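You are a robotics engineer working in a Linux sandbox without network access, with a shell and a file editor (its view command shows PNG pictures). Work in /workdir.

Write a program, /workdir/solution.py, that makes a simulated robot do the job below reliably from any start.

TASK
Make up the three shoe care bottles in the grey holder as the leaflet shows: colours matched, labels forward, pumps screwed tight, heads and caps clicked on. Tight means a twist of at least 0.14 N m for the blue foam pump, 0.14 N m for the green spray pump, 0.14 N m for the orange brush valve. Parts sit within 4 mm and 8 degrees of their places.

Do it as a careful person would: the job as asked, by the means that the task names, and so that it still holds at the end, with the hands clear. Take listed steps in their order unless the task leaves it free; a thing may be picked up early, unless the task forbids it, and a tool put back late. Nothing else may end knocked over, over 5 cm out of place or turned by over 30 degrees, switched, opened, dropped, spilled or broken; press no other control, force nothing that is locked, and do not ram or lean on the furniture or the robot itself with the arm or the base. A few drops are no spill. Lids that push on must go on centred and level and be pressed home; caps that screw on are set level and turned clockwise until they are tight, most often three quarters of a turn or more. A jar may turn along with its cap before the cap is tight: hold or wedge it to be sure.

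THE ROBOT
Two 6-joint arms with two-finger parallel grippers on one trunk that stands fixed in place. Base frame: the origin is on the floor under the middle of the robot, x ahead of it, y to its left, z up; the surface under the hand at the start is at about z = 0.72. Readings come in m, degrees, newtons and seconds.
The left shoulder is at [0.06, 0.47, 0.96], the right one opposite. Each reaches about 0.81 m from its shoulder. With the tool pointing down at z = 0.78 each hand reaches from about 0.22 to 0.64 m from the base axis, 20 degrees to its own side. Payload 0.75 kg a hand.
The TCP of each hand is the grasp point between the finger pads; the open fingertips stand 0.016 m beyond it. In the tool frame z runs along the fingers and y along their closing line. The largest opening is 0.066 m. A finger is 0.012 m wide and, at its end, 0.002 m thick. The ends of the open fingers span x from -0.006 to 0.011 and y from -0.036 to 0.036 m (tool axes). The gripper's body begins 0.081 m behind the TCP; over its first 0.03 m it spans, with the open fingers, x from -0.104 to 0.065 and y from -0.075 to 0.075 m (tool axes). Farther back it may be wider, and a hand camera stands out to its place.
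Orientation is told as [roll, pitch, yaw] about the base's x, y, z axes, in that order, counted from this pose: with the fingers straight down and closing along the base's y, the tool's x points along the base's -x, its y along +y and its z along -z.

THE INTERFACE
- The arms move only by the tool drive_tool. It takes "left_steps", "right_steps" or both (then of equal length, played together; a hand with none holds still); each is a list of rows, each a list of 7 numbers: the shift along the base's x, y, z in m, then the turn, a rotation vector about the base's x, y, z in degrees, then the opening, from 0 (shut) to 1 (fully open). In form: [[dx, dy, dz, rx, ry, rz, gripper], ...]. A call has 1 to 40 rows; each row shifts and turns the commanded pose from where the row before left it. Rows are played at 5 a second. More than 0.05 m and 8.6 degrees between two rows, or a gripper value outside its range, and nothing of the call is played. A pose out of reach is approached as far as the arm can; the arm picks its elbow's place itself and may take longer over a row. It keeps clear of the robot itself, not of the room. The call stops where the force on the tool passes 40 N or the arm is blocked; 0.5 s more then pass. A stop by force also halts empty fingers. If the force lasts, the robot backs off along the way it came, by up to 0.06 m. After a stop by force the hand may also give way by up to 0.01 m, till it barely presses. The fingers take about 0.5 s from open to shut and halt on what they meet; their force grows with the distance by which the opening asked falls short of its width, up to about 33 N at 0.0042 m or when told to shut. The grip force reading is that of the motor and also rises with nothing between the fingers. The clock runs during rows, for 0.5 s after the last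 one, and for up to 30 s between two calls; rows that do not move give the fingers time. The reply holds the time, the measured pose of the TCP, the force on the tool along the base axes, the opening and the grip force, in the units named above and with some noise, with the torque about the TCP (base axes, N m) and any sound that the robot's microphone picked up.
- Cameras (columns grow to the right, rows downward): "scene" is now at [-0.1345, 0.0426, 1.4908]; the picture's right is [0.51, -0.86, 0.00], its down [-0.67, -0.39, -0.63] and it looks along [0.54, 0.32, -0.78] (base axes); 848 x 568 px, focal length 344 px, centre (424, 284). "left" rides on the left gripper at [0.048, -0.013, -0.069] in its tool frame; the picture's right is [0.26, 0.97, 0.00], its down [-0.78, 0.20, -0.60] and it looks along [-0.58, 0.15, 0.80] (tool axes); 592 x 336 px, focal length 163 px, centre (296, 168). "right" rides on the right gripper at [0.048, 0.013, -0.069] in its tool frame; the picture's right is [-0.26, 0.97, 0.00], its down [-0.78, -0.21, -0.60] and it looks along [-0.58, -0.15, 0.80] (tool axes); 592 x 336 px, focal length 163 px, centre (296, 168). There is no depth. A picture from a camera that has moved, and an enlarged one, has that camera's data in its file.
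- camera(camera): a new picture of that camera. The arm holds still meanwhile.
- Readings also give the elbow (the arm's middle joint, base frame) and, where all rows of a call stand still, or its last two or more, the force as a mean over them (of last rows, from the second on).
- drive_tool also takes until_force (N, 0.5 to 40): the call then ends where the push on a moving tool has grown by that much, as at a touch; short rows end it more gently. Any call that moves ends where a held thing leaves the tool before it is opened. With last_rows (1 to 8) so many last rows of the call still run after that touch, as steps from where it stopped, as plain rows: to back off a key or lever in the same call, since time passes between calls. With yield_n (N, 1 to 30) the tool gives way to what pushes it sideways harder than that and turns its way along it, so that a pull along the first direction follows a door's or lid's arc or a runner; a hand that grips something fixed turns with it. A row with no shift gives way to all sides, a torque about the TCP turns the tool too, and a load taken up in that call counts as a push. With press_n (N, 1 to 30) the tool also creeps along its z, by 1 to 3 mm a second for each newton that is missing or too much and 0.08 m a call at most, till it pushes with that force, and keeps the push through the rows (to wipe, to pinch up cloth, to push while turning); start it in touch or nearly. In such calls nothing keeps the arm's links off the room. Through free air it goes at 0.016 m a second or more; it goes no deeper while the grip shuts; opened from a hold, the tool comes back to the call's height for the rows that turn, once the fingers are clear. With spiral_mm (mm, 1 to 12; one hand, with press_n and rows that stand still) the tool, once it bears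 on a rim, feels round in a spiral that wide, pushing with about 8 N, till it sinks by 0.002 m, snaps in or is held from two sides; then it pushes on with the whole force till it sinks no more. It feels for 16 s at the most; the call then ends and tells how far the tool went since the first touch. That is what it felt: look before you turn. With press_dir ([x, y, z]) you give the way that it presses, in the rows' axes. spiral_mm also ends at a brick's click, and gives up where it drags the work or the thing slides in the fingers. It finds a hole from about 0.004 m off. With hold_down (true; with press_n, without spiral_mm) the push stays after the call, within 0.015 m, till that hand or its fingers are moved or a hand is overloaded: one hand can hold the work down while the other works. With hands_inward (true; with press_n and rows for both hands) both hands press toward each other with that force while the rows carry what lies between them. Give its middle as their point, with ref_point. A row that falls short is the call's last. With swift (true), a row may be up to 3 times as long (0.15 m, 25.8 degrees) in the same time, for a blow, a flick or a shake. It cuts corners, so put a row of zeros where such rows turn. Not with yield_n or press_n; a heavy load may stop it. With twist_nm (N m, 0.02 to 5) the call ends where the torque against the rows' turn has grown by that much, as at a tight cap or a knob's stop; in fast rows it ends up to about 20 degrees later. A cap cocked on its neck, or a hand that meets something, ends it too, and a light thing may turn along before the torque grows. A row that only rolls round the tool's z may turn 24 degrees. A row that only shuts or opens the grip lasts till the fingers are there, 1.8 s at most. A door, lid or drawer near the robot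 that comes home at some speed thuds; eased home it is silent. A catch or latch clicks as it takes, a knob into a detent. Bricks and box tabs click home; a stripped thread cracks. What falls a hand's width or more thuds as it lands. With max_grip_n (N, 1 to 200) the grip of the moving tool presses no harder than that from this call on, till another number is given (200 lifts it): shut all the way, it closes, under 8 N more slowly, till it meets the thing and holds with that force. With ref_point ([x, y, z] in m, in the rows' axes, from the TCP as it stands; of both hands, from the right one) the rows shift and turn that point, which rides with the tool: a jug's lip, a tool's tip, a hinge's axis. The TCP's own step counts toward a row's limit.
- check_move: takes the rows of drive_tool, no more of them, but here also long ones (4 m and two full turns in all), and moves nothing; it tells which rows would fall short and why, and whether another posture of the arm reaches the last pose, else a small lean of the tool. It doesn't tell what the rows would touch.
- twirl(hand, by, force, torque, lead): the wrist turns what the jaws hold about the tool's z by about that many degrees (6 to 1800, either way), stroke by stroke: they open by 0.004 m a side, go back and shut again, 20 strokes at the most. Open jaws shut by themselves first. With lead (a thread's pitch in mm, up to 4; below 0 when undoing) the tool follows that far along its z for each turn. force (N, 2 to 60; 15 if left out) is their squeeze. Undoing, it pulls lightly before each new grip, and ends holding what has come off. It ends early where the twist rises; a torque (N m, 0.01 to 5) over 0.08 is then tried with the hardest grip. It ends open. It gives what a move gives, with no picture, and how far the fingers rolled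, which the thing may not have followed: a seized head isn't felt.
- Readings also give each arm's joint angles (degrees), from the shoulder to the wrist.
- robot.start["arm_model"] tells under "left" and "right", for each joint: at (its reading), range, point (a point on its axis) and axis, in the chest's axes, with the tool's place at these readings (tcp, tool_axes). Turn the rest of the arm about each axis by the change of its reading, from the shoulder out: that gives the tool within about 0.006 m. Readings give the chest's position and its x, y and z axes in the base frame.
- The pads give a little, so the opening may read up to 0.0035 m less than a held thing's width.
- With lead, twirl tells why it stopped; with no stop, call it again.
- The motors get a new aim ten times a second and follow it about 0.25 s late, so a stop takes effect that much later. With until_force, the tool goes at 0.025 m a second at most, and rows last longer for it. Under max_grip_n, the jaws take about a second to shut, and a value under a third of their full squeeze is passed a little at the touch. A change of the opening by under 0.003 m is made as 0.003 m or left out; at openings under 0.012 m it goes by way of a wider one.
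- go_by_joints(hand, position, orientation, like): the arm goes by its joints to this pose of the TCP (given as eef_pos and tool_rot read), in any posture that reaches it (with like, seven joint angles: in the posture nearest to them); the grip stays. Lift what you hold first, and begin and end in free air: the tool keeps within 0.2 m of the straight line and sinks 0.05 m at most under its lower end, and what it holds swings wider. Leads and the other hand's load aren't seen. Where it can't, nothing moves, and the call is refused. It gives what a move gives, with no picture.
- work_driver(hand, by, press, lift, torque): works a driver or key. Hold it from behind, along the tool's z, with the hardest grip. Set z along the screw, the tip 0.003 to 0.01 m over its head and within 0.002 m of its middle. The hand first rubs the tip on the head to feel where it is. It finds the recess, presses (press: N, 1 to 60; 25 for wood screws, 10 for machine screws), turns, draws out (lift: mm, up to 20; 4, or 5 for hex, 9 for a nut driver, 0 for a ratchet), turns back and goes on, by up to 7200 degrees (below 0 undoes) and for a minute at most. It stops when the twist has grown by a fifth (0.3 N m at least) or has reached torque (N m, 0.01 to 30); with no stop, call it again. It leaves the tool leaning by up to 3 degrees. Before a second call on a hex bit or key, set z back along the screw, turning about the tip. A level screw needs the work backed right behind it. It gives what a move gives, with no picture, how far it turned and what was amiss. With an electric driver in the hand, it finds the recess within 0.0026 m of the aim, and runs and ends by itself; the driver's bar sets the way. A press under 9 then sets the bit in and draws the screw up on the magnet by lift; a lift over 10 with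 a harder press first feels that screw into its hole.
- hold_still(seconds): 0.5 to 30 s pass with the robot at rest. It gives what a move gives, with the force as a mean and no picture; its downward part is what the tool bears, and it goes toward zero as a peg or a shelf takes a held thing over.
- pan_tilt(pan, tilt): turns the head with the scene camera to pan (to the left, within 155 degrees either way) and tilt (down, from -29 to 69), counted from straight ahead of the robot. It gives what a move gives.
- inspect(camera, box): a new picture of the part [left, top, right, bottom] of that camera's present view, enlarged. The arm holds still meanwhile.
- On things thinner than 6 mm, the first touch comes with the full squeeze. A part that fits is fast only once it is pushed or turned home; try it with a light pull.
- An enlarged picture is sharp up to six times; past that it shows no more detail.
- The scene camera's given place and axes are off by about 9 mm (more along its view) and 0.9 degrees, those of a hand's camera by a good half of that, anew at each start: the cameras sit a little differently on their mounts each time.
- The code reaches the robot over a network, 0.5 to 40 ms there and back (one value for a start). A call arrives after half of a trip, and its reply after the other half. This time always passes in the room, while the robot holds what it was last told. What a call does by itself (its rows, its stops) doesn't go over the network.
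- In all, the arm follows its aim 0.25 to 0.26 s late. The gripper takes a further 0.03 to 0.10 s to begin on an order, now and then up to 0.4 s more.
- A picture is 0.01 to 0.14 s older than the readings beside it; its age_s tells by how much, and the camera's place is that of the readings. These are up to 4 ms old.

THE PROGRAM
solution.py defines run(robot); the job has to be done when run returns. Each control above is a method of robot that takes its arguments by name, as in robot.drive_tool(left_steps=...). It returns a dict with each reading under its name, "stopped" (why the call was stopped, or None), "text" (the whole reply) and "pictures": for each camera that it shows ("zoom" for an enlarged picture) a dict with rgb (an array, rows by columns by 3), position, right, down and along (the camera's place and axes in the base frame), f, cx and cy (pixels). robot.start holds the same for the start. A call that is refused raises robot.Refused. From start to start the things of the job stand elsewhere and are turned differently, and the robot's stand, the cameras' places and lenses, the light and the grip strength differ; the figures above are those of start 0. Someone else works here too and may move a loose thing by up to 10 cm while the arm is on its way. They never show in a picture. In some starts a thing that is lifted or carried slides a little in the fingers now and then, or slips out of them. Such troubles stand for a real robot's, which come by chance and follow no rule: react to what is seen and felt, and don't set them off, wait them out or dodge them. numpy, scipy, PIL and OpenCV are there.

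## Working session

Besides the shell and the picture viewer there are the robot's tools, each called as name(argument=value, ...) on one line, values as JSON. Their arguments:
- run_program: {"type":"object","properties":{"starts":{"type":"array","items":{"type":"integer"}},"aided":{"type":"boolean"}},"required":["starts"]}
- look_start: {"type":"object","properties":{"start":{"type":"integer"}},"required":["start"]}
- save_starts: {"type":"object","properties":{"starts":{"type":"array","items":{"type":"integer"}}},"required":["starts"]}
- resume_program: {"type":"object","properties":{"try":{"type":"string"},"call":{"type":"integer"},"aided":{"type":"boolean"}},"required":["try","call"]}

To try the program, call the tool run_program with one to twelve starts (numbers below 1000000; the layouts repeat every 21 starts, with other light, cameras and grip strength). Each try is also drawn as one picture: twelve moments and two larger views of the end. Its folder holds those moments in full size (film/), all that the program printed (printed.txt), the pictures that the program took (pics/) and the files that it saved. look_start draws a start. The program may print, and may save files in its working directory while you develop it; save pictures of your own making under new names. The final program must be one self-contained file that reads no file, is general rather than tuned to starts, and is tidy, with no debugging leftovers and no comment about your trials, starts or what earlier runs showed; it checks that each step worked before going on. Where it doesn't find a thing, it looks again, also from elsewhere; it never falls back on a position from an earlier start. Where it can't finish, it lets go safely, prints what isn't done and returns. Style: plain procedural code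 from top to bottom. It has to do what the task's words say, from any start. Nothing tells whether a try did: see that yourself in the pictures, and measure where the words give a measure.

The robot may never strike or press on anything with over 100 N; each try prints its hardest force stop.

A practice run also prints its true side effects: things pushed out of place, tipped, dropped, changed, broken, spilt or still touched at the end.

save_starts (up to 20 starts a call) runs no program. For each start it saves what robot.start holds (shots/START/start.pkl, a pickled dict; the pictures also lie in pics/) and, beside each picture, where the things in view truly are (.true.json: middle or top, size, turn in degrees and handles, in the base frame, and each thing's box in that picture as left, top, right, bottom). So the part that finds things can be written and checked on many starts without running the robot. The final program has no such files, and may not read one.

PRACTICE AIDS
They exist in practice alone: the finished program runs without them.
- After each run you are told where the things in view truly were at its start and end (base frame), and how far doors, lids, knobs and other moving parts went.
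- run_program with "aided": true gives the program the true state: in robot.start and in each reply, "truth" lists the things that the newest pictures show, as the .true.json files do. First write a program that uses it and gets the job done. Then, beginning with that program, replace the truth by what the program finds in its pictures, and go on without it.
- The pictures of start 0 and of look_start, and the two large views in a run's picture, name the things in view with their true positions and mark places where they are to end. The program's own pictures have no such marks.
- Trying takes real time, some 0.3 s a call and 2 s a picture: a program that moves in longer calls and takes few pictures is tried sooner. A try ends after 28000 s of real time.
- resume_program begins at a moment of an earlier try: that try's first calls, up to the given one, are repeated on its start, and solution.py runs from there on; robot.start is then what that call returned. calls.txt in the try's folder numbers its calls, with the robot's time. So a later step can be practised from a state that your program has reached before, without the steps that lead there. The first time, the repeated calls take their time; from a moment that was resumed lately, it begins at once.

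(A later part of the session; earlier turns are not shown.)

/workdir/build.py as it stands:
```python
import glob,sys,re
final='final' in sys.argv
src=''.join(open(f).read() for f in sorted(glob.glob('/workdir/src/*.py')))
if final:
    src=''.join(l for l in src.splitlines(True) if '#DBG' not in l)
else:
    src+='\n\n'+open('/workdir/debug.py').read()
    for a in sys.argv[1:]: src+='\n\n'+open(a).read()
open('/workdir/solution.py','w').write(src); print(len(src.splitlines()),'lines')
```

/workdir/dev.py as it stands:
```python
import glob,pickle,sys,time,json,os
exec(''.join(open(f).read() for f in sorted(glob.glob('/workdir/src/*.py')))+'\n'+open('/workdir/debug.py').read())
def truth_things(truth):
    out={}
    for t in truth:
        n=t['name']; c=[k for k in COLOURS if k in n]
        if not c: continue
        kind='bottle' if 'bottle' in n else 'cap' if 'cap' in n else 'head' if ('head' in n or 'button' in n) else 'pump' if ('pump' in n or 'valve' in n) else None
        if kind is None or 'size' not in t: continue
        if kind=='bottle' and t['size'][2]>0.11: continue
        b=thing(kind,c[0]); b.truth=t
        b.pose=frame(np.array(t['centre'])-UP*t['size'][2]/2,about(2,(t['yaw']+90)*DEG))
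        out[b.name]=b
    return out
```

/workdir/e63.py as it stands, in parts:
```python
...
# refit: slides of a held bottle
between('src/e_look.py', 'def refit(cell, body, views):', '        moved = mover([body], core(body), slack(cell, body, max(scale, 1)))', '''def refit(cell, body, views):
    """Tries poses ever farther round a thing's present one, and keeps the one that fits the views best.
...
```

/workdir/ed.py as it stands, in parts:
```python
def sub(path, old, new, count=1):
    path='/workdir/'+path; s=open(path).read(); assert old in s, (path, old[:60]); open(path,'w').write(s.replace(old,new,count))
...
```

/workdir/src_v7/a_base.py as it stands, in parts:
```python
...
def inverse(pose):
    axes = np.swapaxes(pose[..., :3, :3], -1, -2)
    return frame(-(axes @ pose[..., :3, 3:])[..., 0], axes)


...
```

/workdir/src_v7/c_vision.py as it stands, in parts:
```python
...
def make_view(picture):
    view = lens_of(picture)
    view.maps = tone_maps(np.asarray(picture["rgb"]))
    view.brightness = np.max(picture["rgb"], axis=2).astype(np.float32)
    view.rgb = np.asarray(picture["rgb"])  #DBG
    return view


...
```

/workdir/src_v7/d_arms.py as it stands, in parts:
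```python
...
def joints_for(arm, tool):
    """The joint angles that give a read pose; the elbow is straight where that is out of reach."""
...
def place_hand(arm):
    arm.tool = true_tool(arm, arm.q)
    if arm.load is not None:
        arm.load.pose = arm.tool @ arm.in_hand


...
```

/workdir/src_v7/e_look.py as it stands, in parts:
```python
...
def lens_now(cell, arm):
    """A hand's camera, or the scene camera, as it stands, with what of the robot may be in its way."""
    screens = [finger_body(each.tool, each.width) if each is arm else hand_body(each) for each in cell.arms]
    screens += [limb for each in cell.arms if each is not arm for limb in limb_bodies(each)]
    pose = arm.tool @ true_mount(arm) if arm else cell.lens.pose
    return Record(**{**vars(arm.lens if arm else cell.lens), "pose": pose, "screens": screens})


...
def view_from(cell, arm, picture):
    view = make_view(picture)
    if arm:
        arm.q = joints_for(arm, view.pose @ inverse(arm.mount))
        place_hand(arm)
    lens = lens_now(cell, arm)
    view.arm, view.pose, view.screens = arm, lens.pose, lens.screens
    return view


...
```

```bash
cd /workdir; cat > e3.py <<'EOF'
from ed import *
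sub('src/e_look.py','''    view = make_view(picture)
    if arm:
        arm.q = joints_for(arm, view.pose @ inverse(arm.mount))
        place_hand(arm)
    lens = lens_now(cell, arm)
''','''    view, lens = make_view(picture), lens_now(cell, arm)
''')
EOF
python3 e3.py; sed -n 148,380p src/e_look.py; cat t30.py
```

```text
            body.pose, moved.twist = motion(moved.twist, moved.pivot) @ body.pose, np.zeros(6)
        result = fit(views, [body], others, [moved], (3, 2, 1.2, 1.0) if scale else ())
        if not (scale and sunken(cell, body)):
            tries.append((merit_of(result) - 2 * scale, result.share[0], body.pose))
    log("  refit", body.name, *[f"{m:.0f} {s:.2f} {tw(twist_between(start, p))}" for m, s, p in tries])  #DBG
    _, share, pose = max(tries, key=lambda each: each[0])
    body.pose = pose if share > 0.5 else start
    return share if share > 0.5 else tries[0][1]


def refine(cell, views, focus=(), scale=2.0):
    """Fits the cameras and the known things to views of one moment. Things in focus may be further off.

    Each thing is left with the number of edge samples that should show, and the share of them that do.
    Returns whether the views as a whole fit.
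    """
    for body in placed(cell):
        body.expected, body.share = 0, 0
    bodies = [b for b in placed(cell) if any(in_picture(v, project(v, carry(b.pose, hull_points(b)))[0]).any() for v in views)]
    loads = [arm.load for arm in cell.arms]
    before = {member: member.pose for member in views + placed(cell) + [s for v in views for s in v.screens]}
    head = mover([v for v in views if not v.arm], cell.lens.pose[:3, 3], cell.lens_spread + likely(0.15, 0.008))
    hands, reach = {}, 2.5 * scale if focus else 2.5
    for number, arm in enumerate(cell.arms):
        own = [v for v in views if v.arm is arm]
        if own or arm.load in bodies:
            forget_local(arm)
            rates = camera_rates(arm)
            riders = [v.screens[number] for v in views] + [b for b in bodies if b is arm.load]
            hand = hands[arm] = mover(own + riders, (arm.tool @ true_mount(arm))[:3, 3], rates @ arm.spread @ rates.T + likely(0.05, 0.02))
            hand.rates = rates
            if own and np.sqrt(np.trace(hand.spread[:3, :3]) + 0.06 * np.trace(hand.spread[3:, 3:])) > 5 * MM:
                hand.twist = -search(own[:1], [b for b in bodies if b not in loads], [], hand.spread, hand.pivot, 6.0)
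                reach = max(reach, 9)
    stacks = [[part for part in cell.parts if part.fitted and part.colour == colour] for colour in COLOURS]
    groups = [[b] for b in bodies if not b.fitted] + [stack for stack in stacks if stack]
    movers = [mover(group, core(group[0]), slack(cell, group[0], scale if group[0] in focus else 1.0)) for group in groups]
    reaches = [r for r in (9, 6, 4) if r < 1.3 * reach] + [2.5, 1.5, 1.0]
    result = fit(views, bodies, cell.bench, movers + [head, *hands.values()], reaches)
    note_fit(cell, views, bodies, result, hands, head, movers)  #DBG
    good = result.share > 0.5
    if result.agreed[good].sum() < max(40, 0.35 * result.expected.sum()):
        for member, pose in before.items():
            member.pose = pose
        return False
    cell.lens.pose, cell.lens_spread = motion(head.twist, head.pivot) @ cell.lens.pose, head.remains
    for body, expected, share in zip(bodies, result.expected, result.share):
        body.expected, body.share = expected, share
        if share < 0.5 and body not in loads and not body.fitted:
            body.pose = before[body]
        free = body.colour and not body.fitted and (len(views) > 1 or body not in loads)
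        if free and expected > 30 and share < (0.7 if body in focus else 0.45):
            body.share = refit(cell, body, views)
    for arm, hand in hands.items():
        learn(arm, hand.rates, hand)
        if arm.load is not None:
            arm.in_hand = inverse(true_tool(arm, arm.q)) @ arm.load.pose
        place_hand(arm)
    return True


def calibrate_mount(arm, views):
    """Finds where the camera sits on its hand, from the open fingertips against the backgrounds of several views."""
    fingers, spread = [thing("fingers", pose=frame(), solids=finger_shape(FULL_OPENING))], np.diag(CALIBRATION_SIGMA[MOUNT] ** 2)
    best, best_merit = None, 0
    for chosen in [slice(None), *(slice(k, k + 1) for k in range(len(views)))]:
        lenses = [Record(**{**vars(view), "pose": arm.mount, "screens": []}) for view in views]
        camera = mover(lenses, arm.mount[:3, 3], spread)
        camera.twist = -search(lenses[chosen], fingers, [], spread, camera.pivot, 4.0)
        result = fit(lenses, fingers, [], [camera], (4, 3, 2, 1.5, 1.0, 0.7))
        log("mount", arm.name, tw(camera.twist), result.share)  #DBG
        if result.share[0] > 0.75 and merit_of(result) > best_merit:
            best, best_merit = camera, merit_of(result)
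    if best:
        best.remains = len(views) * best.remains + likely(0.3, 0)
        learn(arm, np.eye(30)[MOUNT], best)
    return best is not None


# ---------------------------------------------------------------- finding things

def unexplained(view, colour, pale, bodies):
    """Pixels, a few millimetres apart, in patches of the colour that no known thing accounts for."""
    strength = view.maps[TONES.index(colour)]
    mask = ((strength > 0.11) & (strength < 0.36) if pale else strength > 0.27).astype(np.uint8)
    scale = view.f * MM / np.linalg.norm(on_level(view, view.centre, TABLE_Z) - view.pose[:3, 3])
    known = np.zeros_like(mask)
    for body in bodies:
        for piece in body.solids + body.marks:
            pixels, depth = project(view, carry(body.pose, piece.points))
            if piece.tone == colour and depth.min() > 0.01:
                cv2.fillConvexPoly(known, cv2.convexHull(np.clip(pixels, -5000, 5000).round().astype(np.int32)), 1)
    disc = cv2.getStructuringElement(cv2.MORPH_ELLIPSE, (int(np.clip(5 * scale, 3, 25)) | 1,) * 2)
    mask = cv2.morphologyEx(mask & ~cv2.dilate(known, disc), cv2.MORPH_OPEN, disc)
    step = int(np.clip(2.2 * scale, 1, 12))
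    rows, columns = np.nonzero(cv2.dilate(mask, disc)[::step, ::step])
    return np.c_[columns, rows] * float(step), max(1.3, 1.8 * scale)


def resting_axes(kind, fallen):
    """The ways in which a thing of this kind may stand or lie."""
    def lying(headings, tilts):
        return [about(2, h * DEG) @ about(1, t * DEG) for h in headings for t in tilts]
    if kind == "holder":
        return list(about(2, np.array([-3, 0, 3]) * DEG))
    if kind == "pump":
        return lying(range(0, 360, 12), (90, 60, 115)) + [np.eye(3)]
    upright = list(about(2, np.arange(0, 90, 9) * DEG)) if kind == "bottle" else [np.eye(3)]
    return upright + (lying(range(0, 360, 15), (90,)) + lying([0], (180,) * (kind != "bottle")) if fallen else [])


def guesses(view, body, pixels, blur, fallen=False, perches=()):
    """The best few poses that put the body's middle on one of the pixels, resting on the table or on one of the perches."""
    centre, found = body.solids[0].middle, []
    for axes, perch in itertools.product(resting_axes(body.kind, fallen), [None, *perches]):
        height = ((centre - hull_points(body)) @ axes[2]).max()
        spots = on_level(view, pixels, TABLE_Z + height + (hull_points(perch)[:, 2].max() if perch else 0))
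        spots = spots[(spots[:, 0] > 0.15) & (spots[:, 0] < 0.78) & (np.abs(spots[:, 1]) < 0.75)]
        if perch:
            spots = spots[clearance(spots[:, None] - height * UP, [perch]) < 2 * MM]
        patches = np.unique(np.floor(spots[:, :2] / 0.09), axis=0, return_inverse=True)[1].ravel()
        for patch in np.unique(patches):
            near = spots[patches == patch]
            body.pose = frame(near.mean(0) - axes @ centre, axes)
            scores = motion_scores(view, visible_edges(view, [body], []), frame(near - near.mean(0)), blur)
            found.append((scores.max(), near[scores.argmax()], axes))
    best = []
    for _, spot, axes in sorted(found, key=lambda guess: -guess[0]):
        alike = [a for s, a in best if np.linalg.norm(s - spot) < 0.015]
        if len(best) < 5 and len(alike) < 3 and all(a[:, 2] @ axes[:, 2] < 0.9 for a in alike):
            best.append((spot, axes))
    body.pose = None
    return [frame(spot - axes @ centre, axes) for spot, axes in best]


def find(cell, part, views, fallen=False, hunches=()):
    """Looks for a part in the views, at some poses and on the table, and gives it the pose that fits them all best."""
    part.pose = None
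    others, best, best_merit = placed(cell), None, 15
    for part.pose in hunches:
        result = fit(views, [part], others, [mover([part], core(part), slack(cell, part, 3))], (4, 2.5, 1.5, 1.0))
        if result.share[0] > 0.6 and merit_of(result) > best_merit and not sunken(cell, part):
            best, best_merit, share = part.pose, merit_of(result), result.share[0]
    for view in views:
        pixels, blur = unexplained(view, part.colour, part.kind == "cap", others)
        for guess in guesses(view, part, pixels, blur, fallen, [cell.holder, cell.rack][:2 if cell.upset else part.kind == "pump"]):
            part.pose = guess
            for on_table in [True] * bool(flat_on_table(part)) + [False] * (part.kind == "pump" or fallen):
                part.pose = guess
                free = likely((4, 4, 15), 12, swing(UP, unit(core(part) - view.pose[:3, 3])))
                own = fit([view], [part], others, [mover([part], core(part), slack(cell, part, 5) if on_table else free)], (6, 4, 3, 2, 1.2))
                if own.share[0] > 0.5:
                    result = fit(views, [part], others, [mover([part], core(part), slack(cell, part, 4))], (9, 6, 4, 2.5, 1.5, 1.0))
                    merit = merit_of(result) * (1 if on_table else 0.85) * (1 if part.kind == "pump" or guess[2, 2] > 0.9 else 0.85)
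                    note_guess(cell, part, own, result, views.index(view))  #DBG
                    if merit > best_merit and not sunken(cell, part):
                        best, best_merit, share = part.pose, merit, result.share[0]
        if best is not None and share > 0.7 and best_merit > 75:
            break
    part.pose = best
    return best is not None


def find_holder(cell, view):
    """Finds the holder, and the rack beside it."""
    holder, rack, scores = cell.holder, cell.rack, []
    for holder.pose in guesses(view, holder, np.mgrid[:view.size[0]:2.5, :view.size[1]:2.5].reshape(2, -1).T, 2.0):
        result = fit([view], [holder], [], [mover([holder], core(holder), likely(6, (1, 1, 3)))], (8, 6, 4, 3))
        scores.append((result.agreed[0] * result.share[0], holder.pose))
    score, pose = max(scores, key=lambda score: score[0], default=(0, None))
    holder.pose = None
    if score > 50:
        holder.pose = frame(on_level(view, project(view, pose[:3, 3])[0], TABLE_Z), about(2, heading(pose[:3, 0])))
        rack.pose = holder.pose @ frame((-0.073, -0.225, 0))
        rack.pose = motion(search([view], [rack], [], likely((12, 12, 0), (0, 0, 2)), core(rack), 7.0), core(rack)) @ rack.pose
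    return holder.pose is not None


def calibrate_scene(cell, views):
    """Fits the scene camera to the holder and the rack, which stand flat on the table."""
    head = mover(views, cell.lens.pose[:3, 3], likely(12, 1.0))
    flat = [mover([body], core(body), likely((8, 8, 0), (0, 0, 2))) for body in (cell.holder, cell.rack)]
    result = fit(views, [cell.holder, cell.rack], [], flat + [head], (8, 6, 4, 3, 2, 1.5, 1.0))
    cell.lens.pose, cell.lens_spread = views[0].pose, likely(2.0, 0.2)
    log("scene", result.agreed, result.expected)  #DBG
    return result.share.min() > 0.6 and result.agreed[0] > 250


def label_evidence(bottle, view, bodies):
    """For each face of a bottle, how many points of a label's white bands are in sight, and how many are white."""
    grid = np.array([(-21.3, y, z) for y in np.linspace(-12, 12, 5) for z in (14, 20, 26, 32, 67, 71, 74)]) * MM
    counts = np.zeros((4, 2))
    for face in range(4):
        pose = bottle.pose @ frame(axes=about(2, face * np.pi / 2))
        points = carry(pose, grid)
        sights = view.pose[:3, 3] - points
        slant = unit(sights) @ -pose[:3, 0]
        width = slant * 42 * MM * view.f / np.linalg.norm(sights, axis=1)
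        seen = clear_sight(view, points, bodies) & (slant > 0.2) & (width > 10)
        strength = read_map(view.maps[TONES.index(bottle.colour)], project(view, points[seen])[0])
        white = read_map(view.maps[TONES.index("white")], project(view, points[seen])[0])
        counts[face] = seen.sum(), np.sum((strength < 0.16) & (white > 0.55))
    return counts


def end_faces(part):
    """Rings of points on the foot and on the top of a head or a cap, and the way that each of the two faces.

    Were the end open, its first ring would lie in the hollow and the others on the rim.
    """
    body = part.solids[0]
    shares = (0.17, 0.5, 0.6, 0.7) if part.kind == "head" else (0.68, 0.86, 0.92, 0.98)
    rings = np.array([[ring(z, share * body.points[:, 0].max(), 24) for share in shares] for z in (0, 2 * body.middle[2])])
    return carry(part.pose, rings), np.outer((-1, 1), part.pose[:3, 2])


def end_evidence(part, view, bodies):
    """Above 0 if the view shows the foot of a head or a cap open or its top closed, below 0 if the reverse."""
    evidence = 0.0
    for sign, rings, normal in zip((1, -1), *end_faces(part)):
        sight = view.pose[:3, 3] - rings[0].mean(0)
        slant, pixels = unit(sight) @ normal, project(view, rings)[0]
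        note_end(part, view, rings[0].mean(0)[None], normal, sign, slant, bodies)  #DBG
        if slant > 0.42 and slant * view.f * MM > 0.7 * np.linalg.norm(sight) and clear_sight(view, rings.reshape(-1, 3), bodies).all():
            brightness = read_map(view.brightness, pixels)
            contrast = np.percentile(brightness[0] / (brightness[1:].max(0) + 1), 25)
            bristles = len(part.solids) > 1 and np.mean(read_map(view.maps[TONES.index(part.colour)], pixels[1:]) < 0.15) > 0.12
            evidence += sign * (-1 if bristles else np.clip((0.58 - contrast) / 0.12, -1, 1))
    return evidence
import re,sys,glob,collections
past={'bottle':{26:29.5,-3:2},'pump':{68:73,2:8.5},'head':{3:10.6},'cap':{13:17,-1:6.5}}
st=collections.defaultdict(list); lu=collections.defaultdict(int); 
for f in sorted(glob.glob(f'runs/{sys.argv[1]}_start*/log.txt')):
    kind=None
    for l in open(f):
        w=l.split()
        if l.startswith('PLAN'): kind=w[2]; col=w[1]
        if l.startswith('line up'): lu[kind]+=1
        if l.startswith('lowered'):
            if 'start13' in f and kind=='head' and col=='green' and sys.argv[1]=='026': continue
            d=int(w[1]); st[kind,d].append((float(w[2]),float(w[3]),float(w[4]),w[5],f.split('/')[1][4:],col))
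for k,v in st.items():
    bad=[x for x in v if x[1]>past[k[0]][k[1]] or x[3]!='True']
    print(k,len(v),'bad',len(bad),bad); print('    above',sorted(x[1] for x in v if x not in bad)); print('    beside',sorted(round(x[0],1) for x in v if x not in bad)[-6:])
print(dict(lu))
```

```bash
cd /workdir; export OMP_NUM_THREADS=1; python3 t30.py 031 | grep -v "^    " | cut -c1-40; timeout 500 python3 mock.py - 7 slip nudge 2>&1 | tail -8; grep -c CRASH v/m7/log.txt; python3 build.py; rm -rf src_v8; cp -r src src_v8
```

```text
('bottle', 26) 49 bad 13 [(2.75, 30.7, 0
('bottle', -3) 36 bad 0 []
('pump', 68) 38 bad 0 []
('pump', 2) 38 bad 2 [(3.63, 13.8, 1.55,
('head', 3) 40 bad 4 [(3.97, 10.9, 1.13,
('cap', 13) 36 bad 0 []
('cap', -1) 36 bad 0 []
{'bottle': 113, 'pump': 111, 'head': 111
Looking for the blue head.
Setback: the green head slipped out of the fingers.
Looking for the green head.
Setback: there is less room round the orange head than it seemed.
Setback: the orange head is not where it was.
Looking for the orange head.
All three bottles are made up.
lay 7 cpu 275 robot 1415 hits {} on ['bB', 'gB', 'oB', 'bP', 'gP', 'oP', 'bH', 'gH', 'oH', 'bC', 'gC', 'oC']
0
2565 lines
```

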